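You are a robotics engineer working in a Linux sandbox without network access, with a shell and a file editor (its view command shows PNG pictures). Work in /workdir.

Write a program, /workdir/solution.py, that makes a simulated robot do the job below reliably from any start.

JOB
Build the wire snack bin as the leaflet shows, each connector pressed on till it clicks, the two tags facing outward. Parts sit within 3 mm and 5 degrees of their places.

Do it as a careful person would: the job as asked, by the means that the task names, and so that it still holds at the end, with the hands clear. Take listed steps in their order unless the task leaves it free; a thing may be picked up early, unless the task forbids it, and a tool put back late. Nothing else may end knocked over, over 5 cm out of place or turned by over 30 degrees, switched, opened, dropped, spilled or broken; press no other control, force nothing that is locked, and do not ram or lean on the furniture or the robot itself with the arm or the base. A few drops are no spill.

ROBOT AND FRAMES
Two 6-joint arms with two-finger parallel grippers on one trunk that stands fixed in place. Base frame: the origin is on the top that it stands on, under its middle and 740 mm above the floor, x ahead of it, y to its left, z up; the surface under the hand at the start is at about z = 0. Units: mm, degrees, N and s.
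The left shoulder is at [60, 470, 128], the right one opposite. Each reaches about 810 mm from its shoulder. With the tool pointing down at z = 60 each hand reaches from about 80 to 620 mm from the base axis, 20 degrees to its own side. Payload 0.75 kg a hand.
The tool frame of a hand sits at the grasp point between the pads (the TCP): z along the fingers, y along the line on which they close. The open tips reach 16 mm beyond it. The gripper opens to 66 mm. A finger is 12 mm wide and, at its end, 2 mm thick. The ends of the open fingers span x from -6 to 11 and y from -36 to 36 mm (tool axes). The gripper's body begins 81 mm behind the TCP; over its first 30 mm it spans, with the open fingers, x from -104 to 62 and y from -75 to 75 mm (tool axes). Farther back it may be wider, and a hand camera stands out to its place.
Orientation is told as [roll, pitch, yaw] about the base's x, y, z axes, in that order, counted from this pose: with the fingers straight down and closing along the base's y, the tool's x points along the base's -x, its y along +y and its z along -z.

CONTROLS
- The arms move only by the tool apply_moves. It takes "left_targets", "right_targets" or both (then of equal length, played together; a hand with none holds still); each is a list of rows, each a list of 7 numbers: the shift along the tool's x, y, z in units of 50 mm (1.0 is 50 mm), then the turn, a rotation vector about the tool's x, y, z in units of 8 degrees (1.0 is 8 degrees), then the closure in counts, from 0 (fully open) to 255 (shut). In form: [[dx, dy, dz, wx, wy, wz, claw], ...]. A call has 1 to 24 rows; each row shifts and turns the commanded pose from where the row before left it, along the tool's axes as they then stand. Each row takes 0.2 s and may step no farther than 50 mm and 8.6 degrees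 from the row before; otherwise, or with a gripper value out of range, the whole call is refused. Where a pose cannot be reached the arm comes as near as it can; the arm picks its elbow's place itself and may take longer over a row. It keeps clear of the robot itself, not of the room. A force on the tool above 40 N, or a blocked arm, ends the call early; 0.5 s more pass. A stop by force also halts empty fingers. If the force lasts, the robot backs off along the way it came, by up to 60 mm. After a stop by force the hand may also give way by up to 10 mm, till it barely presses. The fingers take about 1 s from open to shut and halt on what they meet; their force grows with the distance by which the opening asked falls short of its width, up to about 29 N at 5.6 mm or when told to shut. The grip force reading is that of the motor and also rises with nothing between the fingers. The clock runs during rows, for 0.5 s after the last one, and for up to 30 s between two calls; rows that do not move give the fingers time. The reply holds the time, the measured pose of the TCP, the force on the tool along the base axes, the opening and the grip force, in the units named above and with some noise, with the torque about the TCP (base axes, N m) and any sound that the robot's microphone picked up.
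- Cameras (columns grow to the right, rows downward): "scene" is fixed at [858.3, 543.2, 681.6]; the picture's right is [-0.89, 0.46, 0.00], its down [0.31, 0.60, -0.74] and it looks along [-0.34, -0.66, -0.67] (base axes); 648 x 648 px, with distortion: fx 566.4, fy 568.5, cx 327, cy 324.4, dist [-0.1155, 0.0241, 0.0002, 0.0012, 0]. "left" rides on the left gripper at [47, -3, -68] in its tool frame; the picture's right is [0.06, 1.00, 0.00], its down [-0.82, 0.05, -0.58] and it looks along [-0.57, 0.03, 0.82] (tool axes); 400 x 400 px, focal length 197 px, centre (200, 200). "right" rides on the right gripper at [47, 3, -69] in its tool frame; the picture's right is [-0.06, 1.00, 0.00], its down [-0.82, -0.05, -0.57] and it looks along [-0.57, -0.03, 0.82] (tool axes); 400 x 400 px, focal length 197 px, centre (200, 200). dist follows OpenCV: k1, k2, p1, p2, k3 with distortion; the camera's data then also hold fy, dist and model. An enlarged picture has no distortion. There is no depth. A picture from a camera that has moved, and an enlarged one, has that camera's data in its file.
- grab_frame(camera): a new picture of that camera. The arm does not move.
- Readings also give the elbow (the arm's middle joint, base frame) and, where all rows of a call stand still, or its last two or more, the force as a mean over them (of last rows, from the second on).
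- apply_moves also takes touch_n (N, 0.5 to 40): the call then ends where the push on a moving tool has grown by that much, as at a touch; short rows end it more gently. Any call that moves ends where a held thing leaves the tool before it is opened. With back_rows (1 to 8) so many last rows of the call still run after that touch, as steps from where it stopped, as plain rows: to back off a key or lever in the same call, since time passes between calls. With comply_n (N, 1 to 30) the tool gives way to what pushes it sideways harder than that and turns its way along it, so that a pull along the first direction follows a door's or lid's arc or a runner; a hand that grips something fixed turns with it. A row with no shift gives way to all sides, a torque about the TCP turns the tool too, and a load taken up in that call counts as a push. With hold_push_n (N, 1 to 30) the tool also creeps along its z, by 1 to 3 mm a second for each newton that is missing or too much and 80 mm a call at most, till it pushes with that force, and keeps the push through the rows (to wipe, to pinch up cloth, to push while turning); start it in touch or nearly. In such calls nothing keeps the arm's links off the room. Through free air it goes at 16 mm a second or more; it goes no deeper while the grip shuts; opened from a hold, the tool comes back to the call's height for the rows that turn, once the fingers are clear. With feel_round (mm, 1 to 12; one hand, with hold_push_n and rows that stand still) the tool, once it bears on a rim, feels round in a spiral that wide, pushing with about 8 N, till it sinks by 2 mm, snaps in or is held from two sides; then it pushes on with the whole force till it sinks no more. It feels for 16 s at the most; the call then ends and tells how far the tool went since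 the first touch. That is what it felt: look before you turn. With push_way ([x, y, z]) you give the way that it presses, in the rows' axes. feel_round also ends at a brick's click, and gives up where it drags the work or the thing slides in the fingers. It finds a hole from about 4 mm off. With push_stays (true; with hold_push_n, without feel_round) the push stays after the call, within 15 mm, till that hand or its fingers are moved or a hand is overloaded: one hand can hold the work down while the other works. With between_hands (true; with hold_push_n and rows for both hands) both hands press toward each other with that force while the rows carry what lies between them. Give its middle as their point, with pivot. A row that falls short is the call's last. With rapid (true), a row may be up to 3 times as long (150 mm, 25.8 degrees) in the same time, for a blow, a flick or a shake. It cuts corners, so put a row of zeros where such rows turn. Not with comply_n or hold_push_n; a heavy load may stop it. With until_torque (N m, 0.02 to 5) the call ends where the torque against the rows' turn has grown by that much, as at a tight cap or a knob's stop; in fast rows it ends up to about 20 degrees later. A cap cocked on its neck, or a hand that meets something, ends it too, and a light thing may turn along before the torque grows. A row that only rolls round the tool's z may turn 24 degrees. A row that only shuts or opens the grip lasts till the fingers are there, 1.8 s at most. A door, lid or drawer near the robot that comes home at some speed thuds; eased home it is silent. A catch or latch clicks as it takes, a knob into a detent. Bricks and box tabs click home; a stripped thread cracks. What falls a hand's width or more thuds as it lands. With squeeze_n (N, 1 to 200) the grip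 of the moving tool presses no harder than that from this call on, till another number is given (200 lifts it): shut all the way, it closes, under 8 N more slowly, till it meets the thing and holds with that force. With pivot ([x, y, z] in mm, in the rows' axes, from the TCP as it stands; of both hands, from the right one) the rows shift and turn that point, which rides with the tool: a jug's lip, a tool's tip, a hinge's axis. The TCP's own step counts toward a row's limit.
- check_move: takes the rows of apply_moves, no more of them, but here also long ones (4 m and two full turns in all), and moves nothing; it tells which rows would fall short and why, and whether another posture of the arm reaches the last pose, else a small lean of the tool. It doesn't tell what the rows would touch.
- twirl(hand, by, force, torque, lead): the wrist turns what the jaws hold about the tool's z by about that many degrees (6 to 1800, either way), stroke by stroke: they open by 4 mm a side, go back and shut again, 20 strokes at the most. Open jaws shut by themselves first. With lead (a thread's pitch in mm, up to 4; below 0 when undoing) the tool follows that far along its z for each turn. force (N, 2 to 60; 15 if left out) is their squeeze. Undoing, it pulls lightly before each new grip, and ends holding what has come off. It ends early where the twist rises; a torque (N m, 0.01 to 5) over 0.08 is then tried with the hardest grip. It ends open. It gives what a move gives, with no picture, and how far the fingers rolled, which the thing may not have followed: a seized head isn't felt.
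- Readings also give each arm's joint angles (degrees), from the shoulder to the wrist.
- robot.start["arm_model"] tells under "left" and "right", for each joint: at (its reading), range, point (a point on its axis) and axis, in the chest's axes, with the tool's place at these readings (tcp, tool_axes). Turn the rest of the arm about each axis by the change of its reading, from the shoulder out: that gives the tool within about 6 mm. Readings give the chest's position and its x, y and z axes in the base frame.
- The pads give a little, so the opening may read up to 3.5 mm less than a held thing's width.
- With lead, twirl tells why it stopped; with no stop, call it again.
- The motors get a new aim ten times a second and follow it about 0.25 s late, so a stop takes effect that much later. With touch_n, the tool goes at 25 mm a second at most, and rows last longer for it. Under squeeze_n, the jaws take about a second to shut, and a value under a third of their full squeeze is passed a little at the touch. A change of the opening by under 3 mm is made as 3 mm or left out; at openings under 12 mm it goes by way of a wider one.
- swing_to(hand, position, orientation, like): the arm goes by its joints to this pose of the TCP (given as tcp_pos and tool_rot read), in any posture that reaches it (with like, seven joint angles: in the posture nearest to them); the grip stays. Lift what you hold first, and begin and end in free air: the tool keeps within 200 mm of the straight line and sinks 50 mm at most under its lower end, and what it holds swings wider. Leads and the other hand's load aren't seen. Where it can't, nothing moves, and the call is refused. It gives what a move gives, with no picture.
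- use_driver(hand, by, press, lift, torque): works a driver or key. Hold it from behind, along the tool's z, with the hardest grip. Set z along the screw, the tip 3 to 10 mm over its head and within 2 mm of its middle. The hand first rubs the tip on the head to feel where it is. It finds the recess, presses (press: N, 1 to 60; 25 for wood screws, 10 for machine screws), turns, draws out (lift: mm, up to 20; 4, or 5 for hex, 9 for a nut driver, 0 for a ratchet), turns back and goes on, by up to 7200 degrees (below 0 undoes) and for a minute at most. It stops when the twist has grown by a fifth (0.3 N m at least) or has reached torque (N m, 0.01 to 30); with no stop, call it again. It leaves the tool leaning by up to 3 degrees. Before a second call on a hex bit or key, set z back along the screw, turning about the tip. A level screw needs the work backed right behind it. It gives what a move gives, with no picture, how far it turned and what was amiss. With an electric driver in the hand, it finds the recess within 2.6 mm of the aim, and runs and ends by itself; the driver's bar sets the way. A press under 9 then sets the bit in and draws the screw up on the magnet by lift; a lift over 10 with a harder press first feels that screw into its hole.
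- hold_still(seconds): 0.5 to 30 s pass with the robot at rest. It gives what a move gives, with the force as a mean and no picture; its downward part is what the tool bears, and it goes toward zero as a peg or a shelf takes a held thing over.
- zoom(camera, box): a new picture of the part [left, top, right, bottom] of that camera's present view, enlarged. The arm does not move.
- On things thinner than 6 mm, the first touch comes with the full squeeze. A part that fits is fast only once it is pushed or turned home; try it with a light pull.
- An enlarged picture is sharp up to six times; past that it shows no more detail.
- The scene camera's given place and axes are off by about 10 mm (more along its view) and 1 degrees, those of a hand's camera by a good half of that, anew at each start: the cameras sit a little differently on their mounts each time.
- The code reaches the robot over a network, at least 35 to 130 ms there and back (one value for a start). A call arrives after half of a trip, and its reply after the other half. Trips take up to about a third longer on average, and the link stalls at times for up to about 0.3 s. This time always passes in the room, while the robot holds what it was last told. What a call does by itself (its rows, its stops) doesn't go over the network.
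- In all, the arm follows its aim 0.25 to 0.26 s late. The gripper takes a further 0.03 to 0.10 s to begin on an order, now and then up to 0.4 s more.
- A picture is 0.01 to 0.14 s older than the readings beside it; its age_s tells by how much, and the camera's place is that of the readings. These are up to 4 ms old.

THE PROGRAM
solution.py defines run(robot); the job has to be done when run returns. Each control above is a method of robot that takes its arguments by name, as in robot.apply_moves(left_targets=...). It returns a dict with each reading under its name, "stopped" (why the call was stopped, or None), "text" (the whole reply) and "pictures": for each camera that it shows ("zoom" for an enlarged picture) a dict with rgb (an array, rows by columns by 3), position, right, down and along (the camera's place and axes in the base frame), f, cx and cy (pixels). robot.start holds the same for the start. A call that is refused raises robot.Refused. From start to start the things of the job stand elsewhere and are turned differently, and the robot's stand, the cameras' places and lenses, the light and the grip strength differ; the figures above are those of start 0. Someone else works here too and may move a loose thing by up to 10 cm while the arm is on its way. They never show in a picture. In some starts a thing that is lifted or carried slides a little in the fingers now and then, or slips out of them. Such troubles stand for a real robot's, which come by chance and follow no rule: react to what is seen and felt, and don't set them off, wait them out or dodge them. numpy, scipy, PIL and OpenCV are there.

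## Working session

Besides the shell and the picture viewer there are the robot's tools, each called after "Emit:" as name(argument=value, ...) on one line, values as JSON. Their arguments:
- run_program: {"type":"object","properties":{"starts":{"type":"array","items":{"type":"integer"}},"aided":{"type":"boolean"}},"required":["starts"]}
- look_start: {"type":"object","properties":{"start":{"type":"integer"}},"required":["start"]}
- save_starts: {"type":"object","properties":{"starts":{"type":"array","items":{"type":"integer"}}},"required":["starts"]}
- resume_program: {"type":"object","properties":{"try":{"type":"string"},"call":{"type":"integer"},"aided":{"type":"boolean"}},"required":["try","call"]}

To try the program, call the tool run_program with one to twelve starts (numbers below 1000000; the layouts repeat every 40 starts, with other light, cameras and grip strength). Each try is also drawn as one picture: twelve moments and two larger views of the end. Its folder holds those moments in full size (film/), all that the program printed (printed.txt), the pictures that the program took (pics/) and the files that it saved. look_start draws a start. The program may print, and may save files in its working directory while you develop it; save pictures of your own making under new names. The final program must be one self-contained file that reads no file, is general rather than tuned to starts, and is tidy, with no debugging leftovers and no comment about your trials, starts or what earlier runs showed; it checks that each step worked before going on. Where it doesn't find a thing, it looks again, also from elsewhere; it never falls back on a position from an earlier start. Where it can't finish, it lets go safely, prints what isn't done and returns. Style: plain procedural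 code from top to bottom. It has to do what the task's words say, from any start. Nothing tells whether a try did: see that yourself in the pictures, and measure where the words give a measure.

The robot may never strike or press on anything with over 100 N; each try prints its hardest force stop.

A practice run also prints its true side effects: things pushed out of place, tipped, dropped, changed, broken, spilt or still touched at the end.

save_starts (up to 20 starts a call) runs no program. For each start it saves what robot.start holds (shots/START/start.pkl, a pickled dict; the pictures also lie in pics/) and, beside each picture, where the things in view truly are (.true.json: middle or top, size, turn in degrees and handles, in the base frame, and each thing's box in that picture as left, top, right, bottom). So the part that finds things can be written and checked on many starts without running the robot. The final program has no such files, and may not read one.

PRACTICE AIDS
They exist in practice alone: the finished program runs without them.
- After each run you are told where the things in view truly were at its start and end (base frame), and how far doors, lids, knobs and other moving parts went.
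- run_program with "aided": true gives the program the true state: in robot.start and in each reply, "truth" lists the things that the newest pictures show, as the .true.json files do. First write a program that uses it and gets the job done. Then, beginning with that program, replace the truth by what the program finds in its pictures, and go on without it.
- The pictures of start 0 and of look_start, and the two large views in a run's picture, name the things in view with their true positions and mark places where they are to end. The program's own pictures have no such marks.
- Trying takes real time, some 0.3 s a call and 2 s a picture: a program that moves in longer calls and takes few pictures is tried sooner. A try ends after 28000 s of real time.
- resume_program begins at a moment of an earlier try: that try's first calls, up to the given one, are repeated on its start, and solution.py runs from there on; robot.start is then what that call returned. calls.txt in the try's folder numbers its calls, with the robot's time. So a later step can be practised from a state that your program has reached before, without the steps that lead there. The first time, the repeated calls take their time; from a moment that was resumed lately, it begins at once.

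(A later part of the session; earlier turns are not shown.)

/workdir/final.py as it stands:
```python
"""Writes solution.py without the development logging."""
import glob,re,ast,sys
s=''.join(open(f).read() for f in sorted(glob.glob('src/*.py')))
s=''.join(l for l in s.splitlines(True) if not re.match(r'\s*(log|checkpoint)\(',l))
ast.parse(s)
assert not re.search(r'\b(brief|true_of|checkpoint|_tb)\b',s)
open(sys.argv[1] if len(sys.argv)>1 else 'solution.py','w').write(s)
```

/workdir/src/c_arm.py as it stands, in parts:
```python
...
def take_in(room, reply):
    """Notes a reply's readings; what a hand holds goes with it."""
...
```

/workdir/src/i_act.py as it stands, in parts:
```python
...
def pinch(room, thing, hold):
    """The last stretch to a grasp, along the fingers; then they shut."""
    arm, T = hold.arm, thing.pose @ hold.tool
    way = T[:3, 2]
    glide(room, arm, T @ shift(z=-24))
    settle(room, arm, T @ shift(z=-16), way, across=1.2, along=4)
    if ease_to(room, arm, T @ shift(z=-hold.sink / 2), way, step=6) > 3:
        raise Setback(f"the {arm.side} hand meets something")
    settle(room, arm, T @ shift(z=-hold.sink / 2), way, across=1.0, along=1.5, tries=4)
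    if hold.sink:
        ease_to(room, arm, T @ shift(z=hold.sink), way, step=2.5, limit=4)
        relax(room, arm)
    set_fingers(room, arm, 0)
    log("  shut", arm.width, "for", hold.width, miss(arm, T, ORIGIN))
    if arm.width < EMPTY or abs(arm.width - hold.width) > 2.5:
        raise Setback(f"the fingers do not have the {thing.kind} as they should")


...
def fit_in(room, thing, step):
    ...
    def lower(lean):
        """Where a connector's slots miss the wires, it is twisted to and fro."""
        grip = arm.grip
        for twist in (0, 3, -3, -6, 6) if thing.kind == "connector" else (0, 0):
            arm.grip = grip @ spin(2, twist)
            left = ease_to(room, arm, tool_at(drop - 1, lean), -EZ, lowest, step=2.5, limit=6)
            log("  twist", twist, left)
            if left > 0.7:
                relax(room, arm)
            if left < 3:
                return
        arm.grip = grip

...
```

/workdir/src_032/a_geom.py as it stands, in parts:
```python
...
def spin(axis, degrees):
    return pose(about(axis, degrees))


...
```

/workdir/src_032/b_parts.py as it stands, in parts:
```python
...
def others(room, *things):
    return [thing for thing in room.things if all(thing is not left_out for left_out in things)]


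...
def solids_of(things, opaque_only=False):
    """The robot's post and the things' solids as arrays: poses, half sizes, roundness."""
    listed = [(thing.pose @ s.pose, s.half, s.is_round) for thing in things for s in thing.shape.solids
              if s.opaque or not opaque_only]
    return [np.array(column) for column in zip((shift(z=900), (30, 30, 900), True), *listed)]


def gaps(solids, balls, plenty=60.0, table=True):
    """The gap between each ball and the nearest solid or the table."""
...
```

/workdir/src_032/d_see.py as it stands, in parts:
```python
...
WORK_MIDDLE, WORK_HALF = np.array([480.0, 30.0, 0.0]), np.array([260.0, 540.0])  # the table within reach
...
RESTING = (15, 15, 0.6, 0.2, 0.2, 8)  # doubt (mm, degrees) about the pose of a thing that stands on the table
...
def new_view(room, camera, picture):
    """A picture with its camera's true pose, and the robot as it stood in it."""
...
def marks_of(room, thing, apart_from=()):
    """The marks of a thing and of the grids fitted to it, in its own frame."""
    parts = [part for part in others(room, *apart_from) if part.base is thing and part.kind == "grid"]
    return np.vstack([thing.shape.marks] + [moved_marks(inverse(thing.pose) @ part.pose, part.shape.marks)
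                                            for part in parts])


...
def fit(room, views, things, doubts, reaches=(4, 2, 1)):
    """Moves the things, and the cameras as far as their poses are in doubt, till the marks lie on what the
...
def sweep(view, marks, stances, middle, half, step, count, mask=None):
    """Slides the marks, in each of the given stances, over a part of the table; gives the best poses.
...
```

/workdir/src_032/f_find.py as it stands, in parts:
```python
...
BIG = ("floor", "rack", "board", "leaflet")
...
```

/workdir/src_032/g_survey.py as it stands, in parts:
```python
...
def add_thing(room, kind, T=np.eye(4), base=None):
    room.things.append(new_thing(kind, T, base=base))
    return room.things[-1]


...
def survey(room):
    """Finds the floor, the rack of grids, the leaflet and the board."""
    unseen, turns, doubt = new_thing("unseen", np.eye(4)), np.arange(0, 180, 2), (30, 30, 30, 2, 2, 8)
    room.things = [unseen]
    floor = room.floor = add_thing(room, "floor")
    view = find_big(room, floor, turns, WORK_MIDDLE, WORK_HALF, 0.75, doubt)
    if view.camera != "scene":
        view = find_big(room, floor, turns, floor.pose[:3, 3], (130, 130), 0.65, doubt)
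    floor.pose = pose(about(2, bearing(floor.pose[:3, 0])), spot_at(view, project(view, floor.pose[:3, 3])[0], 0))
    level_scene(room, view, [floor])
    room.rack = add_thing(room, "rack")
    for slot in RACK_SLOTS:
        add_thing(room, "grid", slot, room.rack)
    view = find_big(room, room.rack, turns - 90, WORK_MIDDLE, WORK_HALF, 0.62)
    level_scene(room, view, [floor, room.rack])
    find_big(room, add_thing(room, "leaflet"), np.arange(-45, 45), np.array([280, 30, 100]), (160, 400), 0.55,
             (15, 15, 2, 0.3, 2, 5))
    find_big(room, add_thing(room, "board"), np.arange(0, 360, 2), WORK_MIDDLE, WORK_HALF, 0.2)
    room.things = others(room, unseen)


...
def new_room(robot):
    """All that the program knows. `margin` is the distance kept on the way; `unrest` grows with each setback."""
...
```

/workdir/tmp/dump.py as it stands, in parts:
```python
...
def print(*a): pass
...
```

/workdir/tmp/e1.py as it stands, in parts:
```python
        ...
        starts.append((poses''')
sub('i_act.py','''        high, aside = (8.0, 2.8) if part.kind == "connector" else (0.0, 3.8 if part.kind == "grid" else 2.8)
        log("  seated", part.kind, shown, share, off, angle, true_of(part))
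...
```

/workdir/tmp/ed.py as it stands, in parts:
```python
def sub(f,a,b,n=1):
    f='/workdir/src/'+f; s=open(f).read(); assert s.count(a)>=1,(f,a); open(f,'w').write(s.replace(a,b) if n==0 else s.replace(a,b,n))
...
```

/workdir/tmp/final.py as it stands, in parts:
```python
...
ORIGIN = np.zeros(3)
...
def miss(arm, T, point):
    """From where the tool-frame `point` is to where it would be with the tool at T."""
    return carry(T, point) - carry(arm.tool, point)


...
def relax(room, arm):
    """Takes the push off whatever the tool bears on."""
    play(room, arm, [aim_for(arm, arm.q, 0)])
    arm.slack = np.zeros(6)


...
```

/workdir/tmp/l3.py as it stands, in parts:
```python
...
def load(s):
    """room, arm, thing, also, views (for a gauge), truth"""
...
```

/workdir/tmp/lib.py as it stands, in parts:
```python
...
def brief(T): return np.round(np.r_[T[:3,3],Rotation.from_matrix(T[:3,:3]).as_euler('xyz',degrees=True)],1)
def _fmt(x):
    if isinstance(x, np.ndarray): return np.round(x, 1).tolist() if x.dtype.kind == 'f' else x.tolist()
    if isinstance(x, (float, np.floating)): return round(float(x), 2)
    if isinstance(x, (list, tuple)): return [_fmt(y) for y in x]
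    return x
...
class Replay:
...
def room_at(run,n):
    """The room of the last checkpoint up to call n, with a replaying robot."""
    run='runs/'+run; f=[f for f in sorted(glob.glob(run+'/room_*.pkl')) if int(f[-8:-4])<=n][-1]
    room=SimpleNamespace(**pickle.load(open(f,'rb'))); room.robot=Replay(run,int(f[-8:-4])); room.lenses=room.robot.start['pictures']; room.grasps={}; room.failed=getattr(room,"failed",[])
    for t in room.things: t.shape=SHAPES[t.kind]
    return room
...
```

```bash
cd /workdir; for d in runs/032_*; do echo "$d: $(grep -h 'search board' $d/log.txt | awk '{print $6"/"$7"@"$8 $9 $13}' | tr '\n' ' ' | cut -c1-400)"; done; python3 - <<'E'
import json,glob
for s in range(20):
    j=json.load(open(glob.glob(f'shots/{s}/pics/*scene*.true.json')[0]))
    things=j if isinstance(j,list) else j.get('things',j)
    if s==0: print(type(j), [t['name'] for t in things])
    print(s,[(t['name'][:12],t.get('centre') or t.get('middle'),t.get('yaw')) for t in things if 'tag' in t['name'] or 'board' in t['name'] or 'tray' in t['name']])
E
ls runs | sed 's/_start/ /' | awk '{a[$1]=a[$1]" "$2} END{for(k in a) print k":"a[k]}' | sort
```

```text
runs/032_start120: 37.55/0.57@[521.7,198.7,1.2] 45.79/0.65@[532.8,212.5,0.3] 
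runs/032_start121: 45.94/0.63@[476.5,322.4,-0.4] 
runs/032_start122: 37.55/0.57@[469.0,315.5,-0.9] 
runs/032_start86: 42.89/0.62@[493.2,280.5,4.3] 43.84/0.8@[470.1,304.0,3.9] 38.46/0.77@[469.6,303.7,4.0] 
runs/032_start87: 22.42/0.44@[481.9,308.3,-1.4] 
runs/032_start92: 41.04/0.59@[487.0,420.0,-0.4] 42.68/0.66@[478.7,403.5,-0.0] 47.57/0.68@[479.3,403.1,0.0] 
runs/032_start94: 37.55/0.57@[536.3,219.8,1.1] 
runs/032_start95: 61.36/0.73@[486.3,346.8,-0.4] 
runs/032_start96: 33.14/0.53@[531.1,363.5,-0.2] 
runs/032_start97: 38.7/0.58@[522.5,358.3,1.5] 32.33/0.58@[526.4,359.5,0.1] 20.88/0.46@[525.7,359.9,0.5] 13.97/0.38@[526.6,359.1,0.6] 26.81/0.53@[526.1,359.7,0.2] 11.8/0.35@[527.3,358.3,0.1] 26.81/0.53@[526.1,359.7,0.2] 16.33/0.41@[527.4,358.4,0.1] 25.77/0.52@[526.2,359.6,0.2] 16.33/0.41@[527.5,358.2,0.1] 25.77/0.52@[526.1,359.7,0.2] 15.52/0.4@[527.4,358.4,0.1] 28.96/0.55@[526.3,359.6,0.2] 11.11/0.34@[526.8,358.3,0.
runs/032_start98: 38.7/0.58@[481.1,314.0,0.6] 58.13/0.75@[479.6,304.5,-0.7] 
runs/032_start99: 29.96/0.59@[685.4,-507.8,178.8] 15.09/0.38@[679.8,-606.6,180.0] 12.08/0.35@[680.7,-732.2,-178.5] 27.02/0.53@[613.9,-802.9,-179.8] 26.05/0.52@[613.7,-803.4,-179.8] 28.19/0.53@[613.7,-803.2,-179.7] 28.19/0.53@[613.8,-803.4,-179.8] 29.23/0.54@[613.7,-803.7,-179.7] 27.18/0.52@[613.7,-803.4,-179.8] 29.23/0.54@[613.7,-803.4,-179.7] 28.19/0.53@[613.7,-803.3,-179.7] 28.19/0.53@[613.7,-803.5,-179.8] 27.18/
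<class 'dict'> ['wire bin floor', 'wire grid', 'wire grid', 'wire grid', 'wire grid', 'wire grid', 'wire grid', 'wire grid', 'sweet tag', 'salty tag', 'slotted connector', 'slotted connector', 'slotted connector', 'slotted connector', 'slotted connector', 'slotted connector']
0 [('sweet tag', [425.0, 255.0, 36.0], 90.0), ('salty tag', [444.0, 123.0, 14.0], 73.0)]
1 [('sweet tag', [507.0, 401.0, 14.0], -148.0), ('salty tag', [524.0, 235.0, 14.0], -1.0)]
2 [('sweet tag', [450.0, 267.0, 14.0], -112.0), ('salty tag', [404.0, 294.0, 14.0], 96.0)]
3 [('sweet tag', [425.0, 405.0, 36.0], 90.0), ('salty tag', [422.0, 262.0, 6.0], 177.0)]
4 [('sweet tag', [375.0, 455.0, 36.0], 90.0), ('salty tag', [375.0, 365.0, 36.0], 90.0)]
5 [('sweet tag', [421.0, 400.0, 36.0], 94.0), ('salty tag', [449.0, 351.0, 14.0], -83.0)]
6 [('sweet tag', [371.0, 344.0, 36.0], 94.0), ('salty tag', [377.0, 254.0, 36.0], 94.0)]
7 [('sweet tag', [375.0, 355.0, 36.0], 90.0), ('salty tag', [420.0, 418.0, 6.0], 6.0)]
8 [('sweet tag', [518.0, 464.0, 12.0], -27.0), ('salty tag', [446.0, 475.0, 6.0], -55.0)]
9 [('sweet tag', [375.0, 355.0, 36.0], 90.0), ('salty tag', [415.0, 212.0, 12.0], -172.0)]
10 [('sweet tag', [432.0, 369.0, 30.0], 21.0), ('salty tag', [437.0, 314.0, 36.0], 91.0)]
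11 [('sweet tag', [375.0, 355.0, 36.0], 90.0), ('salty tag', [358.0, 210.0, 11.0], -46.0)]
12 [('sweet tag', [375.0, 455.0, 36.0], 90.0), ('salty tag', [412.0, 318.0, 14.0], 25.0)]
13 [('sweet tag', [417.0, 414.0, 6.0], -23.0), ('salty tag', [375.0, 265.0, 36.0], 90.0)]
14 [('sweet tag', [425.0, 255.0, 36.0], 90.0), ('salty tag', [507.0, 105.0, 6.0], 151.0)]
15 [('sweet tag', [375.0, 405.0, 36.0], 90.0), ('salty tag', [375.0, 315.0, 36.0], 90.0)]
16 [('sweet tag', [425.0, 405.0, 36.0], 90.0), ('salty tag', [425.0, 315.0, 36.0], 90.0)]
17 [('sweet tag', [458.0, 411.0, 14.0], 95.0), ('salty tag', [425.0, 315.0, 36.0], 90.0)]
18 [('sweet tag', [375.0, 355.0, 36.0], 90.0), ('salty tag', [375.0, 265.0, 36.0], 90.0)]
19 [('sweet tag', [368.0, 367.0, 36.0], 89.0), ('salty tag', [366.0, 277.0, 36.0], 89.0)]
027: 0 1 10 11 12 13 2 3 4 5 8 9
028: 0 10 14 15 16 17 18 19 5 6 7 8
029: 40 45 46 47 48 50 54 55 56 57 58 59
030: 41 42 43 44 49 51 52 53 80 85 88 90
031: 123 81 82 83 84 86 87 89 91 92 93 94
032: 120 121 122 86 87 92 94 95 96 97 98 99
033: 99
034: 99
035: 99
```

```bash
cd /workdir; grep -n "WORK_MIDDLE\s*[,=].*=\|^WORK" src/*.py | head -3; cat > tmp/t36.py <<'E'
exec(open('tmp/lib.py').read())
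runs=sorted(d for d in os.listdir('runs') if d[:3] in('029','030','031','032'))
def park_both(room): pass
def viewpoints(*a): return []
CUT=float(sys.argv[2])
for run in runs[int(sys.argv[1])::2]:
    R=Replay('runs/'+run,0); room=new_room(R); room.robot=R
    first=[i for i,l in enumerate(R.L) if l[0]=='zoom'][0]
    for i in range(1,first): take_in(room,R.L[i][2])
    old=room_at(run,[int(f[-8:-4]) for f in sorted(glob.glob('runs/'+run+'/room_*.pkl'))][0])
    R.at=first-1; room.scene_pose=old.scene_pose; room.things=[t for t in old.things if t.kind!='board']; room.floor=old.floor
    view=new_view(room,'scene',R.zoom()['pictures']['zoom'])
    board=add_thing(room,'board')
    marks=marks_of(room,board); taken=solids_of([o for o in others(room,board) if o.base is None and o.kind in BIG]); res=[]
    for rank,T in enumerate(sweep(view,marks[::1+len(marks)//200],[spin(2,a) for a in np.arange(0,360,2)],WORK_MIDDLE,WORK_HALF-CUT,2.5,24)):
        board.pose=T; shown,share=fit(room,[view],[board],[RESTING],(5,3,1.5))[0]
        res.append(((gaps(taken,np.r_[T[:2,3],10,0],table=False)>8)*shown*share**2*(1-0.04*min(rank,5)),rank,share,brief(board.pose)[[0,1,5]]))
    res.sort(key=lambda r:-r[0]); far=[r for r in res if np.linalg.norm(r[3][:2]-res[0][3][:2])>30]
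    print(run,_fmt(res[0]),_fmt(far[0]),flush=True)
E
(python3 tmp/t36.py 0 50 > tmp/o0.txt 2>&1 &  python3 tmp/t36.py 1 50 > tmp/o1.txt 2>&1; wait); cat tmp/o0.txt tmp/o1.txt | cut -c1-150
```

```text
src/d_see.py:4:WORK_MIDDLE, WORK_HALF = np.array([480.0, 30.0, 0.0]), np.array([260.0, 540.0])  # the table within reach
029_start40 [24.13, 1, 0.47, [526.4, 214.9, -0.8]] [11.59, 6, 0.35, [632.6, 213.0, 179.7]]
029_start46 [31.3, 0, 0.52, [474.0, 296.0, 4.6]] [1.95, 7, 0.2, [674.3, -323.4, -8.2]]
029_start48 [52.45, 0, 0.67, [520.0, 362.7, -2.6]] [22.77, 2, 0.51, [563.3, 361.1, 177.7]]
029_start54 [48.49, 0, 0.65, [528.0, 214.8, -0.7]] [12.69, 2, 0.34, [636.1, 214.0, 178.7]]
029_start56 [34.22, 0, 0.54, [539.3, 375.5, -0.0]] [16.68, 4, 0.41, [577.6, 376.0, 179.9]]
029_start58 [30.58, 0, 0.53, [482.9, 318.9, 1.4]] [12.8, 5, 0.44, [594.1, -105.7, 178.0]]
030_start41 [31.15, 0, 0.54, [478.3, 307.1, -0.9]] [11.27, 10, 0.39, [690.6, -300.1, 152.1]]
030_start43 [36.42, 0, 0.56, [554.9, 365.4, 0.0]] [2.86, 18, 0.24, [658.5, -40.8, 179.8]]
030_start49 [32.08, 0, 0.53, [468.0, 328.9, -0.8]] [8.57, 9, 0.36, [436.2, 182.3, 96.4]]
030_start52 [43.46, 0, 0.61, [467.6, 403.8, 1.0]] [20.51, 3, 0.45, [582.1, 404.0, -179.0]]
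030_start80 [50.7, 0, 0.69, [473.3, 226.6, 0.3]] [15.31, 2, 0.4, [680.4, 280.8, -148.8]]
030_start88 [47.21, 0, 0.64, [532.1, 361.5, -1.3]] [10.6, 20, 0.35, [334.3, 366.1, 178.6]]
031_start123 [42.04, 0, 0.62, [528.7, 372.1, -1.4]] [8.96, 22, 0.4, [629.8, -4.2, 178.6]]
031_start82 [48.49, 0, 0.65, [481.1, 316.2, -0.1]] [19.29, 3, 0.55, [592.1, 97.3, 89.9]]
031_start84 [38.7, 0, 0.58, [469.4, 413.7, 0.3]] [12.49, 5, 0.43, [429.4, 343.9, 90.0]]
031_start87 [27.03, 0, 0.48, [481.9, 308.0, -1.3]] [9.19, 1, 0.32, [580.3, -30.0, 179.6]]
031_start91 [42.24, 0, 0.6, [460.9, 319.3, 0.9]] [24.13, 1, 0.47, [570.7, 323.7, -179.3]]
031_start93 [25.04, 0, 0.48, [456.2, 316.2, -1.7]] [20.41, 18, 0.49, [679.4, -460.9, 177.6]]
032_start120 [42.24, 0, 0.6, [521.5, 199.8, 1.7]] [12.4, 1, 0.35, [630.7, 202.0, -178.4]]
032_start122 [45.94, 0, 0.63, [469.2, 315.3, -0.8]] [22.41, 14, 0.49, [506.4, 315.2, 179.2]]
032_start87 [30.01, 0, 0.51, [482.0, 308.1, -1.5]] [12.08, 9, 0.38, [586.6, 305.3, 179.5]]
032_start94 [44.69, 0, 0.62, [536.2, 219.9, 1.1]] [10.77, 15, 0.38, [648.7, 220.7, -177.2]]
032_start96 [36.42, 0, 0.56, [531.2, 363.6, -0.2]] [22.79, 2, 0.49, [641.9, 182.3, 179.5]]
032_start98 [44.69, 0, 0.62, [480.6, 313.2, -0.0]] [14.6, 1, 0.36, [593.1, 314.7, -178.7]]
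029_start45 [19.05, 0, 0.48, [523.8, 347.6, 5.0]] [7.23, 2, 0.3, [644.4, -363.3, -178.8]]
029_start47 [58.47, 0, 0.71, [471.0, 334.0, -0.4]] [29.81, 1, 0.55, [686.0, 185.7, -163.7]]
029_start50 [28.01, 0, 0.49, [549.2, 363.7, 1.8]] [12.81, 14, 0.52, [622.8, -44.7, -67.0]]
029_start55 [33.43, 0, 0.54, [473.0, 346.1, 1.6]] [7.51, 5, 0.36, [579.4, 167.2, -179.2]]
029_start57 [49.79, 0, 0.66, [522.5, 352.3, 0.7]] [17.53, 1, 0.42, [625.7, 354.7, -178.8]]
029_start59 [39.86, 0, 0.59, [492.1, 329.2, -1.6]] [17.61, 2, 0.55, [612.5, -193.4, -90.3]]
030_start42 [44.69, 0, 0.62, [479.3, 294.1, 0.9]] [14.6, 9, 0.49, [594.4, 79.6, 90.8]]
030_start44 [29.0, 0, 0.5, [479.1, 408.6, -0.1]] [5.6, 7, 0.33, [357.8, 32.7, -88.7]]
030_start51 [36.42, 0, 0.56, [484.9, 302.9, 0.8]] [8.5, 2, 0.32, [589.8, 304.6, -179.9]]
030_start53 [26.25, 0, 0.5, [466.9, 304.4, 0.4]] [7.95, 19, 0.38, [581.5, -66.8, 90.5]]
030_start85 [33.05, 3, 0.57, [522.4, 361.1, 2.4]] [8.6, 2, 0.35, [623.6, -323.7, 177.8]]
030_start90 [32.36, 0, 0.53, [539.2, 352.9, 1.1]] [22.83, 20, 0.52, [627.3, 355.5, -178.7]]
031_start81 [37.24, 0, 0.58, [467.5, 313.6, -0.1]] [12.84, 17, 0.47, [581.5, -135.1, -90.1]]
031_start83 [31.03, 0, 0.52, [522.9, 349.1, -0.9]] [9.72, 11, 0.45, [483.4, -59.3, -99.7]]
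031_start86 [39.24, 0, 0.59, [499.8, 282.0, 4.3]] [13.18, 5, 0.4, [302.3, 271.6, -175.6]]
031_start89 [28.81, 0, 0.52, [469.4, 310.5, -0.4]] [12.23, 9, 0.48, [581.9, -101.7, -89.9]]
031_start92 [33.51, 2, 0.56, [486.7, 419.7, -0.5]] [13.3, 4, 0.47, [597.6, 199.8, 89.6]]
031_start94 [43.46, 0, 0.61, [536.2, 220.0, 1.2]] [11.39, 14, 0.4, [648.5, 220.9, -177.2]]
032_start121 [37.76, 2, 0.59, [476.6, 322.0, -0.3]] [12.27, 18, 0.46, [588.6, -68.8, -90.2]]
032_start86 [41.66, 0, 0.61, [493.2, 280.5, 4.4]] [13.47, 14, 0.38, [614.6, 286.6, -177.6]]
032_start92 [39.86, 0, 0.59, [486.8, 420.3, -0.5]] [12.67, 5, 0.47, [597.7, 201.1, 89.5]]
032_start95 [57.05, 0, 0.7, [486.3, 346.9, -0.3]] [21.45, 2, 0.45, [600.0, 348.6, -178.7]]
032_start97 [38.7, 0, 0.58, [522.6, 358.3, 1.5]] [8.67, 2, 0.3, [325.1, 356.0, 179.4]]
032_start99 [28.27, 2, 0.59, [686.3, -455.4, 178.9]] [27.27, 0, 0.49, [470.8, 311.0, -2.2]]
```

```bash
cd /workdir; (python3 tmp/t36.py 0 100 > tmp/o0.txt 2>&1 &  python3 tmp/t36.py 1 100 > tmp/o1.txt 2>&1; wait); cat tmp/o0.txt tmp/o1.txt | tr -d '[],' | awk '{printf "%s %.2f (%s %s %s) r%s  vs (%s %s)\n",$1,$8/$2,$5,$6,$7,$3,$11,$12}' | sort -k2 -n -r | head -8; cat tmp/ed.py
```

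```text
030_start90 0.68 (539.2 352.9 1.1) r0  vs (627.3 355.6)
032_start96 0.63 (531.2 363.6 -0.2) r0  vs (641.9 182.3)
032_start99 0.60 (470.8 311.0 -2.2) r0  vs (591.9 -386.3)
031_start91 0.57 (460.9 319.3 0.9) r0  vs (570.7 323.7)
029_start56 0.51 (539.3 375.5 -0.0) r0  vs (577.6 376.0)
029_start58 0.48 (482.9 318.9 1.4) r0  vs (594.0 -105.7)
029_start40 0.48 (526.4 214.9 -0.8) r1  vs (632.5 213.2)
032_start122 0.47 (469.2 315.3 -0.8) r0  vs (506.4 315.2)
def sub(f,a,b,n=1):
    f='/workdir/src/'+f; s=open(f).read(); assert s.count(a)>=1,(f,a); open(f,'w').write(s.replace(a,b) if n==0 else s.replace(a,b,n))
def between(f,a,b,new):
    f='/workdir/src/'+f; s=open(f).read(); i=s.index(a); j=s.index(b,i) if b else len(s); open(f,'w').write(s[:i]+new+s[j:])
```

```bash
cd /workdir; cp -r src src_032b; python3 - <<'E'
exec(open('tmp/ed.py').read())
sub('g_survey.py','''np.arange(0, 360, 2), WORK_MIDDLE, WORK_HALF, 0.2)''','''np.arange(0, 360, 2), WORK_MIDDLE, WORK_HALF - 100, 0.2)''')
sub('i_act.py','''        for twist in (0, 3, -3, -6, 6) if thing.kind == "connector" else (0, 0):''','''        for twist in (0, 0, 3, -3, -6, 6) if thing.kind == "connector" else (0, 0):''')
sub('i_act.py','''step=2.5, limit=4)
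        relax(room, arm)
    set_fingers''','''step=2.5, limit=4)
    if hold.sink or miss(arm, T, ORIGIN) @ way > 1.5:
        relax(room, arm)
    set_fingers''')
E
python3 final.py tmp/fin.py; wc tmp/fin.py; for f in src/*.py; do awk -v f=$f 'length>120 && $0 !~ /^ *log\(/ {print f":"NR": "$0}' $f; done
```

```text
  2343  15046 116959 tmp/fin.py
src/b_parts.py:55:             marks += [[*(r * out + y * around - 10 * EZ), *out, *-EZ, *-EZ, 0, 0] for y in (-4.3, 4.3) for r in (7, 10, 13, 16)]
src/b_parts.py:96:         "board": shape([board] + fins, marks=box_marks(board, 16, True) + [mark for fin in fins for mark in box_marks(fin, 9)
src/b_parts.py:107: HOOKS = np.array([pose(about(2, way), (-98, y, 36)) for y in (-45, 45) for way in (-90, 90)])  # tags on the board's fins
src/b_parts.py:126:     return SimpleNamespace(kind=kind, shape=SHAPES[kind], pose=T, word=word, base=base, seat=None, clicked=False, presses=0)
src/c_arm.py:117:     return [joints_for(arm.side, within_reach(arm.side, blend(arm.tool, T, (i + 1) / count)), arm.q) for i in range(count)]
src/c_arm.py:162:     """One step toward pushing down with that force, the tool turned as in T. A tip that skates is led back by `aside`."""
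src/d_see.py:22:                            taken_at=T, pose=T, doubt=np.array([1, 1, 1, 0.1, 0.1, 0.1]) * (2 if camera == "scene" else 1), f=picture["f"],
src/d_see.py:37:     x, y = np.clip([lens["cx"], lens["cy"]] + lens["f"] * slope * bend, reach, size - reach).round().astype(int).tolist()
src/d_see.py:122:     aside = unit(ends[:, 1] - ends[:, 0])[:, None, ::-1] * [1, -1] * (np.repeat(wires[:, 6], 5)[:, None] * scale)[..., None]
src/d_see.py:124:     shown = (scale.max(axis=1) < view.f / 20) & (corners.max(axis=1) > 0).all(axis=1) & (corners.min(axis=1) < view.size).all(axis=1)
src/d_see.py:148:     return np.where(marks[:, RADIUS] > 0, (covered == 0) & (light > DARK) & in_front, (covered <= 0.97 * scale).all(axis=0))
src/d_see.py:301:         shown = facing(carry(inverse(poses), eye), marks) & in_sight(eye, carry(thing.pose, marks[:, AT]), solids, view.robot)
src/e_path.py:68:         routes.append([start, route[1], np.clip(detour, JOINT_LOW, JOINT_HIGH), route[-1 if len(route) < 4 else 2], goal])
src/f_find.py:28:     """Tries a big thing at its likeliest places in a view and leaves it at the best; tells whether enough of it fits."""
src/f_find.py:104:     for T in sweep(plain, rims, CONNECTOR_STANCES, middle, (half, half), 1.6, 30, cv2.erode(grey.astype(np.uint8), kernel, iterations=3)):
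src/f_find.py:121:     far = free_sight(view.pose[:3, 3], rays_through(view, pixels).reshape(-1, 3), solids_of(things, opaque_only=True), view.robot)
src/f_find.py:122:     free = np.isinf(far).reshape(80, 80) & (np.abs(spot_at(view, pixels, 0) - WORK_MIDDLE)[..., :2] < WORK_HALF + 70).all(axis=-1)
src/f_find.py:150:     scores = scores.max(axis=0) * np.minimum(np.abs(R[:, :, 1] @ rays_through(view, pixel)), 0.5)  # edge on, any dark line fits
src/f_find.py:168:             slides = sight[:, None] + np.outer((-5, -2.5, 0, 2.5, 5), unit(np.cross(sight[0], grid.pose[:3, 3] - views[1].pose[:3, 3])))
src/f_find.py:180:     """Adds a grid that has slipped into the rack or onto a seat, or one that lies where the view shows unknown wires."""
src/h_plan.py:49:         ways += grasp(about(2, swing) @ about(0, -90), (0, 3.5 - 6 * abs(math.sin(math.radians(swing))), 0), 16, 54, 41, 0.5)
src/h_plan.py:66:     cost = posture_cost(q).max(axis=0) + np.where((tools[..., 2, 2] < 0.1) & (SIGN[side] * tools[..., 1, 2] > 0), 0, np.inf)
src/h_plan.py:76:     meetings = pose(about(2, yaw) @ about(0, lean) @ about(1, roll), np.c_[np.full(len(y), 440), y, np.full(len(y), 290)])
src/h_plan.py:81:     palms = [moved_balls(grasps.pose @ shift(z=-back), grasps.hand[:, -len(PALM):]) for back in np.linspace(0, BACK_OFF, 3)]
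src/h_plan.py:132:                 total = cost[some] + crowding(clearance(room, arm, q, grasps.hand[some], leave_out, False).min(axis=(0, 1)))
src/h_plan.py:159:                         (np.r_[places + 2 * count, left], np.r_[holds, right + count])), shape=(len(cost) + 2 * count,) * 2)
src/h_plan.py:178:         visits = {(max(pair) - 2 * count, min(pair) // count) for pair in zip(nodes, nodes[1:]) if max(pair) >= 2 * count}
src/h_plan.py:212:         nodes, total = clear_chain(room, thing, grasps, np.array([T for T, _ in stops]), rises, source, np.arange(len(goals)))
src/i_act.py:11:     "connector": np.array([(*(19 * out + z * EZ), *out) for out in about(2, (0, 90, 180, 270))[..., 0] for z in (-5, 3)]),
src/i_act.py:43:         seen = np.array([np.clip((unit(eye - points) * normals).sum(axis=1), 0, 0.75) @ in_sight(eye, points, solids, balls)
src/i_act.py:61:         found = any(place_grid(room, pair, thing, [known] + grid_guesses(room, pair[0], thing, project(pair[0], known[:3, 3])[0]))
src/i_act.py:314:         travel(room, arm, joints_for(arm.side, room.floor.pose @ seat.place @ hold.tool @ shift(z=-BACK_OFF)), hold.opening)
src/j_main.py:26:     space = gaps(solids_of(others(room, thing)), np.c_[carry(tools, arm.grip[:3, 3])[:, :2], 0 * x + 10, 0 * x], 110, False)
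src/j_main.py:120:     return [seat for seat, part in zip(room.seats, parts) if part is None or (part.kind == "connector" and not part.clicked)]
```

```bash
cd /workdir; sed -n '/^def find_big/,/^def first_free/p' src/f_find.py | head -8; cat src/h_plan.py
```

```text
def find_big(room, thing, turns, middle, half, enough, doubt=RESTING):
    for view in outlooks(room, middle, max(half) + 60):
        if search(room, view, thing, turns, middle, half, enough, doubt=doubt):
            return view
    raise Setback(f"the {thing.kind} is not to be seen")


def first_free(room, thing, shifts):

# ------------------------------------------------------------------ choosing grasps
# A part gets to its seat by a chain of holds (an arm and a grasp). From one hold to the next it is
# handed over in the air or put down on the table.

LIFT, HOVER, BACK_OFF, PRESS_GAP = 34.0, 22.0, 45.0, 8.0
PAD = 6.5  # from the TCP to the middle of the pads
DROP = {"grid": 0.0, "connector": 6.0, "tag": 3.0}  # how far above its seat a part is let go


def grasp(R, point, depth, opening, width, cost=0.0, sink=0.0):
    """Both ways round of the pinch that has the tool's point (0, 0, depth) at `point` of the part.
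    The hand goes `sink` deeper if nothing holds it up."""
    return [(pose(R @ about(2, flip), point) @ shift(z=-depth), opening, width, cost, sink) for flip in (0, 180)]


def grid_grasps():
    """In the grid's plane the fingers reach past the frame and pinch a thin wire.
    Square to it they pinch the frame, with one fingertip in a cell."""
    ways = []
    for edge in about(1, (0, 90, 180, 270)):
        for x, tilt in itertools.product((-33.6, -11.2, 11.2, 33.6), range(-60, 61, 15)):
            ways += grasp(edge @ about(1, tilt) @ TOOL_DOWN, edge @ (x, 0, 43), PAD, 22, 1.8,
                          abs(x) / 120 + (tilt / 90) ** 2)
        for x, tilt, face in itertools.product((-22.4, 0, 22.4), (-34, -17, 0, 17, 34), (-90, 90)):
            ways += grasp(edge @ about(0, face) @ about(1, tilt) @ TOOL_DOWN, edge @ (x, 0, 56), 15.2 + abs(tilt) / 9,
                          20, 3.0, 1.2 + abs(x) / 120 + (tilt / 50) ** 2, 5 + abs(tilt) / 17)
    return ways


def connector_grasps():
    """Across the body between its slots: from above, and from the side or from below if it has fallen over."""
    return [way for corner in (45, 135, 225, 315) for aside in (-30, -12, 0, 12, 30)
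            for tilt in (0, 15, 28, 40, 50, 58, 90, 125, 145, 165, 180)
            for way in grasp(about(2, corner + aside) @ about(1, -tilt) @ TOOL_DOWN, (0, 0, 3 * np.sign(90 - tilt)), 10,
                             48, 34.8, abs(aside) / 40 + min(tilt / 60, 1) ** 4)[:1 + (35 < tilt < 150)]]


def tag_grasps():
    """Across the bar's thickness; across the width, at the bar or in the middle; across the length."""
    ways = [way for x in (-12, 0, 12) for tilt in range(-75, 76, 15)
            for way in grasp(about(1, tilt) @ TOOL_DOWN, (x, 0, 15.5), 10, 24, 10, abs(x) / 60 + (tilt / 110) ** 2)]
    for lean in range(-30, 136, 15):
        R = about(0, lean) @ about(2, 90) @ TOOL_DOWN
        y = 3.5 - 6 * abs(R[2, 2]) if lean > 20 else 0
        ways += grasp(R, (0, y, 10.5 + 6 * abs(R[1, 2])), 16, 56, 43, 0.4)
        ways += grasp(R, (0, y, 0), 16, 56, 43, 0.3) if lean > 40 else []
    for swing in range(-45, 46, 15):
        ways += grasp(about(2, swing) @ about(0, -90), (0, 3.5 - 6 * abs(math.sin(math.radians(swing))), 0), 16, 54, 41, 0.5)
    return ways


def presses():
    """The shut fingers with their lowest corner a little above a point."""
    ways = []
    for heading, tilt, flip in itertools.product(range(0, 360, 10), range(6, 61, 6), (0, 180)):
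        corner = shift(6 if flip == 0 else -6, 0, 16)
        cost = (tilt / 50) ** 2 + 2 * (tilt > 45)  # a finger that lies so flat skates on the connector
        ways.append((tool_pose(PRESS_GAP * EZ, heading, tilt) @ spin(2, flip) @ inverse(corner), 0, 0, cost, 0))
    return ways


def airy_costs(room, side, tools):
    """How hard it is for an arm to hold its tool at these poses, high above the table, and to back off from there."""
    q = joints_for(side, np.stack([tools, tools @ shift(z=-BACK_OFF)]))
    cost = posture_cost(q).max(axis=0) + np.where((tools[..., 2, 2] < 0.1) & (SIGN[side] * tools[..., 1, 2] > 0), 0, np.inf)
    fair = np.isfinite(cost)
    links = arm_balls(side, q[:, fair], PALM[-4:])
    cost[fair] += crowding(gaps(solids_of(things_of(room, "leaflet")), links).min(axis=(0, 2)) / 4)
    return cost


def meeting_costs(room, grasps):
    """For each grasp of the left hand and each of the right: the cost of handing over, and where to meet."""
    y, yaw, lean, roll = every((-60, 0, 60), (70, 90, 110, 250, 270, 290), (-25, 0, 25), range(0, 360, 30))
    meetings = pose(about(2, yaw) @ about(0, lean) @ about(1, roll), np.c_[np.full(len(y), 440), y, np.full(len(y), 290)])
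    left, right = (airy_costs(room, side, meetings[:, None] @ grasps.pose) for side in SIDES)
    best = np.array([np.argmin(column[:, None] + right, axis=0) for column in left.T])
    cost = left[best, np.arange(len(best))[:, None]] + right[best, np.arange(len(best))]
    fingers = moved_balls(grasps.pose, grasps.hand[:, :-len(PALM):2])
    palms = [moved_balls(grasps.pose @ shift(z=-back), grasps.hand[:, -len(PALM):]) for back in np.linspace(0, BACK_OFF, 3)]
    standing, passing = np.hstack([fingers, palms[0]]), np.hstack([fingers, *palms])
    crowded = np.zeros_like(cost)
    for own, row, fair in zip(passing, crowded, np.isfinite(cost) | np.isfinite(cost.T)):
        row[fair] = crowding(gap_between(standing[fair], own).min(axis=1, initial=99) / 5)
    return cost + np.maximum(crowded, crowded.T), meetings[best]


def grasps_for(room, kind):
    """The grasps of a kind of part, or the presses; the palms are made bigger to keep their distance."""
    if kind not in room.grasps:
        listed = {"grid": grid_grasps, "connector": connector_grasps, "tag": tag_grasps, "press": presses}[kind]()
        poses, openings, widths, costs, sinks = map(np.array, zip(*listed))
        hands = np.array([hand_balls(opening) for opening in openings])
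        hands[:, -len(PALM):, 3] += 12 if kind == "press" else 5
        grasps = SimpleNamespace(pose=poses, opening=openings, width=widths, cost=costs, sink=sinks, hand=hands)
        if kind != "press":
            far_away = shift(1000, 0, 1000)
            palms = moved_balls(far_away @ poses, hands[:, -len(PALM):])
            grasps.cost[gaps(solids_of([new_thing(kind, far_away)]), palms).min(axis=1) < 0] = np.inf
            grasps.swap, grasps.meeting = meeting_costs(room, grasps)
        room.grasps[kind] = grasps
    return room.grasps[kind]


def crowding(gap):
    """The cost of working with so small a gap."""
    return np.where(gap > 0.8, 2 * np.maximum(1 - gap / 7, 0) ** 2, np.inf)


def ways_at(tools, rise):
    """The tool's poses at a part, lifted from there and backed off from there."""
    return np.stack([tools, shift(z=rise) @ tools, tools @ shift(z=-BACK_OFF)])


def reach_costs(side, tools, rise):
    q = joints_for(side, ways_at(tools, rise))
    cost = posture_cost(q)
    return np.where(np.abs(q - q[0]).max(axis=(0, -1)) < 45, 0.7 * cost[0] + 0.3 * cost.max(axis=0), np.inf)


def best_hold(room, grasps, places, rise, leave_out=(), limit=np.inf):
    """The cheapest of the grasps that serves at all these places: its cost, the arm and its number."""
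    tools, best = np.array(places)[:, None] @ grasps.pose, (limit, None, None)
    for arm in room.arms.values():
        cost = reach_costs(arm.side, tools, rise).max(axis=0) + grasps.cost
        cost += room.chance.uniform(0, room.unrest, len(cost))
        for some in np.array_split(np.argsort(cost), len(cost) // 12):
            some = some[cost[some] < best[0]]
            if len(some):
                q = joints_for(arm.side, ways_at(tools[:, some], rise))
                total = cost[some] + crowding(clearance(room, arm, q, grasps.hand[some], leave_out, False).min(axis=(0, 1)))
                if total.min() < best[0]:
                    best = (total.min(), arm, some[np.argmin(total)])
    return best


def rests_for(room, thing):
    """Where a connector or a tag may wait for another grasp: on a free part of the table, a connector also on a
    free seat. Gives pairs of a pose and the seat, if it is one."""
    if thing.kind == "grid":
        return []
    step, turns, lying = (30, (0, 30, 60), shift(z=10)) if thing.kind == "connector" else \
        (45, range(0, 360, 30), shift(z=5.5) @ spin(0, -90))
    x, y = every(range(290, 590, step), range(-240, 480, step))
    around = solids_of(others(room, thing))
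    free = np.all([gaps(around, np.c_[x, y, 0 * x + z, 0 * x], table=False) > 42 for z in (8, 70)], axis=0)
    rests = [(shift(*spot) @ spin(2, turned) @ lying, None) for spot in np.c_[x, y][free] for turned in turns]
    return rests + [(shift(z=DROP[thing.kind]) @ room.floor.pose @ seat.place, seat) for seat in room.seats
                    if seat.kind == thing.kind == "connector" and part_on(room, seat) is None]


def cheapest_chain(cost, swap, source, sinks):
    """The nodes of the cheapest chain, and its cost. The first nodes are the holds, the others the places."""
    count = len(swap)
    places, holds = np.nonzero(np.isfinite(cost))
    left, right = np.nonzero(np.isfinite(swap))
    graph = coo_matrix((np.r_[cost[places, holds] + 0.8, swap[left, right] + 1.5],
                        (np.r_[places + 2 * count, left], np.r_[holds, right + count])), shape=(len(cost) + 2 * count,) * 2)
    totals, before = dijkstra(graph.tocsr(), False, source, return_predecessors=True)
    nodes = [sinks[np.argmin(totals[sinks])]]
    while before[nodes[0]] >= 0:
        nodes.insert(0, before[nodes[0]])
    return nodes, totals[nodes[-1]]


def clear_chain(room, thing, grasps, places, rises, source, sinks):
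    """The cheapest chain whose holds have room at their places. Room is worked out only where a chain leads;
    a hold that is taken already may do with a little less."""
    count, tools = len(grasps.pose), places[:, None] @ grasps.pose
    cost = np.array([np.hstack([reach_costs(side, row, rise) + grasps.cost for side in SIDES])
                     for row, rise in zip(tools, rises)])
    failures = 0.7 * np.bincount([node for kind, node in room.failed if kind == thing.kind], minlength=2 * count)
    cost += room.chance.uniform(0, room.unrest / 2, cost.shape) + failures
    swap, checked = grasps.swap + failures[:count, None] + failures[count:], set()
    while True:
        nodes, total = cheapest_chain(cost, swap, source, 2 * count + sinks)
        visits = {(max(pair) - 2 * count, min(pair) // count) for pair in zip(nodes, nodes[1:]) if max(pair) >= 2 * count}
        if visits <= checked:
            return nodes, total
        for place, hand in visits - checked:
            row = cost[place, hand * count:(hand + 1) * count]
            fair = np.isfinite(row)
            q = joints_for(SIDES[hand], ways_at(tools[place, fair], rises[place]))
            gap = clearance(room, room.arms[SIDES[hand]], q, grasps.hand[fair], [thing], False).min(axis=0)
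            leeway = 0.8 * room.unrest + 2.2 * (hand * count + np.flatnonzero(fair) == source)
            row[fair] += crowding(np.maximum(gap, np.minimum(gap + leeway, 0.9)))
        checked |= visits


def hold_of(grasps, arm, number):
    return SimpleNamespace(arm=arm, tool=grasps.pose[number], opening=grasps.opening[number],
                           width=grasps.width[number], sink=grasps.sink[number])


def plan(room, thing, seat):
    """The next step on the cheapest way of bringing the thing to its seat."""
    grasps, holder = SimpleNamespace(**vars(grasps_for(room, thing.kind))), holder_of(room, thing)
    arms, count, drop = list(room.arms.values()), len(grasps.pose), DROP[thing.kind]
    goals = [(T, seat) for T in shift(z=drop) @ room.floor.pose @ seat.place @ thing.shape.alike]
    source = 2 * count + len(goals)
    if holder:
        nearest = np.argmin(sum(apart(grasps.pose, inverse(holder.grip))) + grasps.cost)
        grasps.pose = grasps.pose.copy()
        grasps.pose[nearest] = inverse(holder.grip)
        source = nearest + count * arms.index(holder)
    shifts = np.stack(every(np.arange(-4.5, 5, 1.5), np.arange(-4.5, 5, 1.5), np.arange(0, 16, 0.75)), axis=1)
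    stops = goals + ([] if holder else [(first_free(room, thing, shifts[np.argsort(length(shifts))]), None)])
    for with_rests in (False, True):
        stops += rests_for(room, thing) if with_rests else []
        rises = [HOVER - drop] * len(goals) + [LIFT] * (len(stops) - len(goals))
        nodes, total = clear_chain(room, thing, grasps, np.array([T for T, _ in stops]), rises, source, np.arange(len(goals)))
        if total < (3.0 if holder else 4.5):
            break
    log("plan", thing.kind, "cost", total, "of", len(stops), [(SIDES[n // count], int(n % count), brief(grasps.pose[n % count])) if n < 2 * count else brief(stops[n - 2 * count][0]) for n in nodes])
    if not np.isfinite(total):
        raise Setback(f"no grasp brings the {thing.kind} to its place")
    step, *later = [hold_of(grasps, arms[node // count], node % count) for node in nodes if node < 2 * count]
    step.node = nodes[holder is None]
    if holder is None:
        step.action = "pick"
    elif nodes[1] < 2 * count:
        step.action, step.next, step.node = "hand over", later[0], nodes[1]
        step.place = grasps.meeting[min(nodes[:2]), max(nodes[:2]) - count]
    else:
        step.place, step.seat = stops[nodes[1] - 2 * count]
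        step.action = "fit" if step.seat else "put down"
    return step


def beside_bin(room):
    return [thing for thing in others(room, room.floor) if thing.seat is None]


def in_order(room, T):
    """The seats by the leaflet's steps, with the floor at T. Within a step the filled ones come first, then the grid
    in the very middle, then the seats that are farthest from the board."""
    board = things_of(room, "board")[0].pose[:3, 3]
    return sorted(room.seats, key=lambda seat: (seat.stage, part_on(room, seat) is None, seat.place[:2, 3].any(),
                                           -length(carry(T, seat.place[:3, 3]) - board)))


def building_cost(room, T, limit):
    """How hard the open seats are to reach with the floor at T; it stops counting at the limit."""
    seats = in_order(room, T)
    parts = [new_thing(seat.kind, T @ seat.place) for seat in seats]
    around, total = beside_bin(room) + [new_thing("floor", T)], 0.0
    for number in sorted(range(len(parts)), key=lambda number: -abs(parts[number].pose[0, 3] - 470)):
        trial, part = SimpleNamespace(**{**vars(room), "things": around + parts[:number]}), parts[number]
        if part_on(room, seats[number]) is None:
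            cost, arm, _ = best_hold(trial, grasps_for(room, part.kind), [shift(z=DROP[part.kind]) @ part.pose],
                                     HOVER - DROP[part.kind], limit=math.sqrt(limit - total))
            if arm is None:
                return np.inf
            total += cost ** 2
    return total


def place_for_floor(room):
    """Where the floor is to stand for the work, and which way its front is to be."""
    start = room.floor.pose
    x, y, turned = every(range(-90, 61, 15), range(-60, 61, 20), range(-60, 61, 12))
    goals = pose(about(2, turned) @ start[:3, :3], start[:3, 3] + np.c_[x, y, 0 * x])
    far = np.hypot(x, y)
    effort = 3 * (far + np.abs(turned) > 0) + far / 20 + np.abs(turned) / 12 + 7 * ((far > 45) | (np.abs(turned) > 25))
    solids, feet = solids_of(beside_bin(room)), room.floor.shape.balls
    flips = spin(2, (0,) if any(thing.seat for thing in room.things) else (0, 180))
    least_gap = min(gaps(solids, moved_balls(start, feet), table=False).min() - 1, 12)
    best = (200.0, None, None)
    for number in np.argsort(effort):
        way = np.array([blend(start, goals[number], share) for share in (0.25, 0.5, 0.75, 1)])
        if effort[number] < best[0] and gaps(solids, moved_balls(way, feet), table=False).min() > least_gap:
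            for flip in flips:
                cost = effort[number] + building_cost(room, goals[number] @ flip, best[0] - effort[number])
                if cost < best[0]:
                    best = (cost, goals[number], flip)
    if best[1] is None:
        raise Setback("there is no place at which the hands reach all of the bin")
    log("floor place", best[0], step_of(inverse(start) @ best[1]) / TO_RADIANS, brief(best[1] @ best[2]))
    return best[1:]
```

```bash
cd /workdir; sed -n 18,26p src/d_see.py; sed -n 116,126p src/d_see.py; sed -n 140,149p src/d_see.py; sed -n 52,84p src/e_path.py
```

```text
    T = eye_of(room, camera)
    robot = np.vstack([robot_balls(arm) for arm in room.arms.values()])
    robot = robot[length(robot[:, :3] - T[:3, 3]) > robot[:, 3] + 8]
    view = SimpleNamespace(camera=camera, rgb=rgb, logs=np.log(rgb + 12), gray=np.log(rgb.mean(axis=2) + 12),
                           taken_at=T, pose=T, doubt=np.array([1, 1, 1, 0.1, 0.1, 0.1]) * (2 if camera == "scene" else 1), f=picture["f"],
                           centre=np.array([picture["cx"], picture["cy"]]) - 0.5, size=len(rgb), robot=robot, maps={})
    if camera not in room.white:
        room.white[camera] = table_colour(view)
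    view.white = room.white[camera]

def wire_picture(view, wires):
    """For each pixel that a wire covers, how many pixels a mm spans on the nearest one."""
    stops = wires[:, None, :3] + np.linspace(0, 1, 6)[:, None] * (wires[:, None, 3:6] - wires[:, None, :3])
    pieces = np.stack([stops[:, :-1], stops[:, 1:]], axis=2).reshape(-1, 2, 3)
    ends, scale = project(view, pieces)
    aside = unit(ends[:, 1] - ends[:, 0])[:, None, ::-1] * [1, -1] * (np.repeat(wires[:, 6], 5)[:, None] * scale)[..., None]
    corners = np.concatenate([ends + aside, (ends - aside)[:, ::-1]], axis=1)
    shown = (scale.max(axis=1) < view.f / 20) & (corners.max(axis=1) > 0).all(axis=1) & (corners.min(axis=1) < view.size).all(axis=1)
    picture = np.zeros((view.size, view.size), np.float32)
    for piece in sorted(np.flatnonzero(shown), key=lambda piece: scale[piece, 0]):
def open_sides(view, marks, wires, reach):
    """On which sides a mark could show: no other wire is in front of it or within the reach of the search, and
    beside a wire it is light enough. An edge minds only the wires in front."""
    pixels, scale, _, across = lines_at(view, marks)
    away = (marks[:, RADIUS] * scale + 1.6)[:, None] + np.outer(0.6 * reach * scale, np.linspace(0, 1, 5))
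    spots = np.round(pixels[:, None] + np.multiply.outer([-1, 1], away[..., None] * across[:, None])).reshape(-1, 5, 2)
    covered, light = (sample(image, spots).reshape(2, -1, 5).max(axis=2) for image in (wires, view.gray))
    in_front = sample(wires, np.round(pixels[None]))[0] * (view.f / scale - 14) < view.f
    return np.where(marks[:, RADIUS] > 0, (covered == 0) & (light > DARK) & in_front, (covered <= 0.97 * scale).all(axis=0))

    asked = np.minimum(np.minimum(gap[0] + 0.2 * gone, gap[-1] + 0.2 * (gone[-1] - gone)) - 3, room.margin)
    return (gap - asked).min(), gap.min() - min(gap[0], gap[-1], 12)


def travel(room, arm, goal, opening=0.0):
    """Takes the arm to the joint angles `goal`, clear of everything; it arrives with the fingers that far open."""
    arm.opening = min(arm.opening, opening)
    hand, start = bulk(arm), arm.q
    if np.isnan(goal).any() or clearance(room, arm, goal, hand) < -1.5:
        raise Setback(f"there is no room for the {arm.side} arm")
    routes = [[start, a, b, goal] for a in lifted(arm.side, start) for b in lifted(arm.side, goal)]
    routes.sort(key=lambda route: (np.abs(np.diff(route, axis=0)) @ [1, 1, 1, 0.2, 0.2, 0.1]).sum())
    for _ in range(120):
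        route = routes[room.chance.integers(len(routes))][:4]
        share = room.chance.uniform(0.1, 0.9, 6)
        detour = route[1] + share * (route[2] - route[1]) + room.chance.normal(0, [12, 12, 12, 25, 20, 30])
        routes.append([start, route[1], np.clip(detour, JOINT_LOW, JOINT_HIGH), route[-1 if len(route) < 4 else 2], goal])
    best = (-10.0, None)
    for route in routes:
        spare, least = spare_room(room, arm, route, hand)
        if spare > best[0] and least > -3.5:
            best = (spare, route)
        if best[0] >= 0:
            break
    if best[1] is None:
        raise Setback(f"there is no free way for the {arm.side} arm")
    route = [q for q, before in zip(best[1][1:], best[1]) if np.abs(q - before).max() > 1e-6]
    log("travel", arm.side, len(route), "spare", best[0], "goal", goal, brief(forward(arm.side, goal)))
    follow(room, arm, route, keep=0)
    if arm.opening < opening and arm.held is None:
        set_fingers(room, arm, opening)
```

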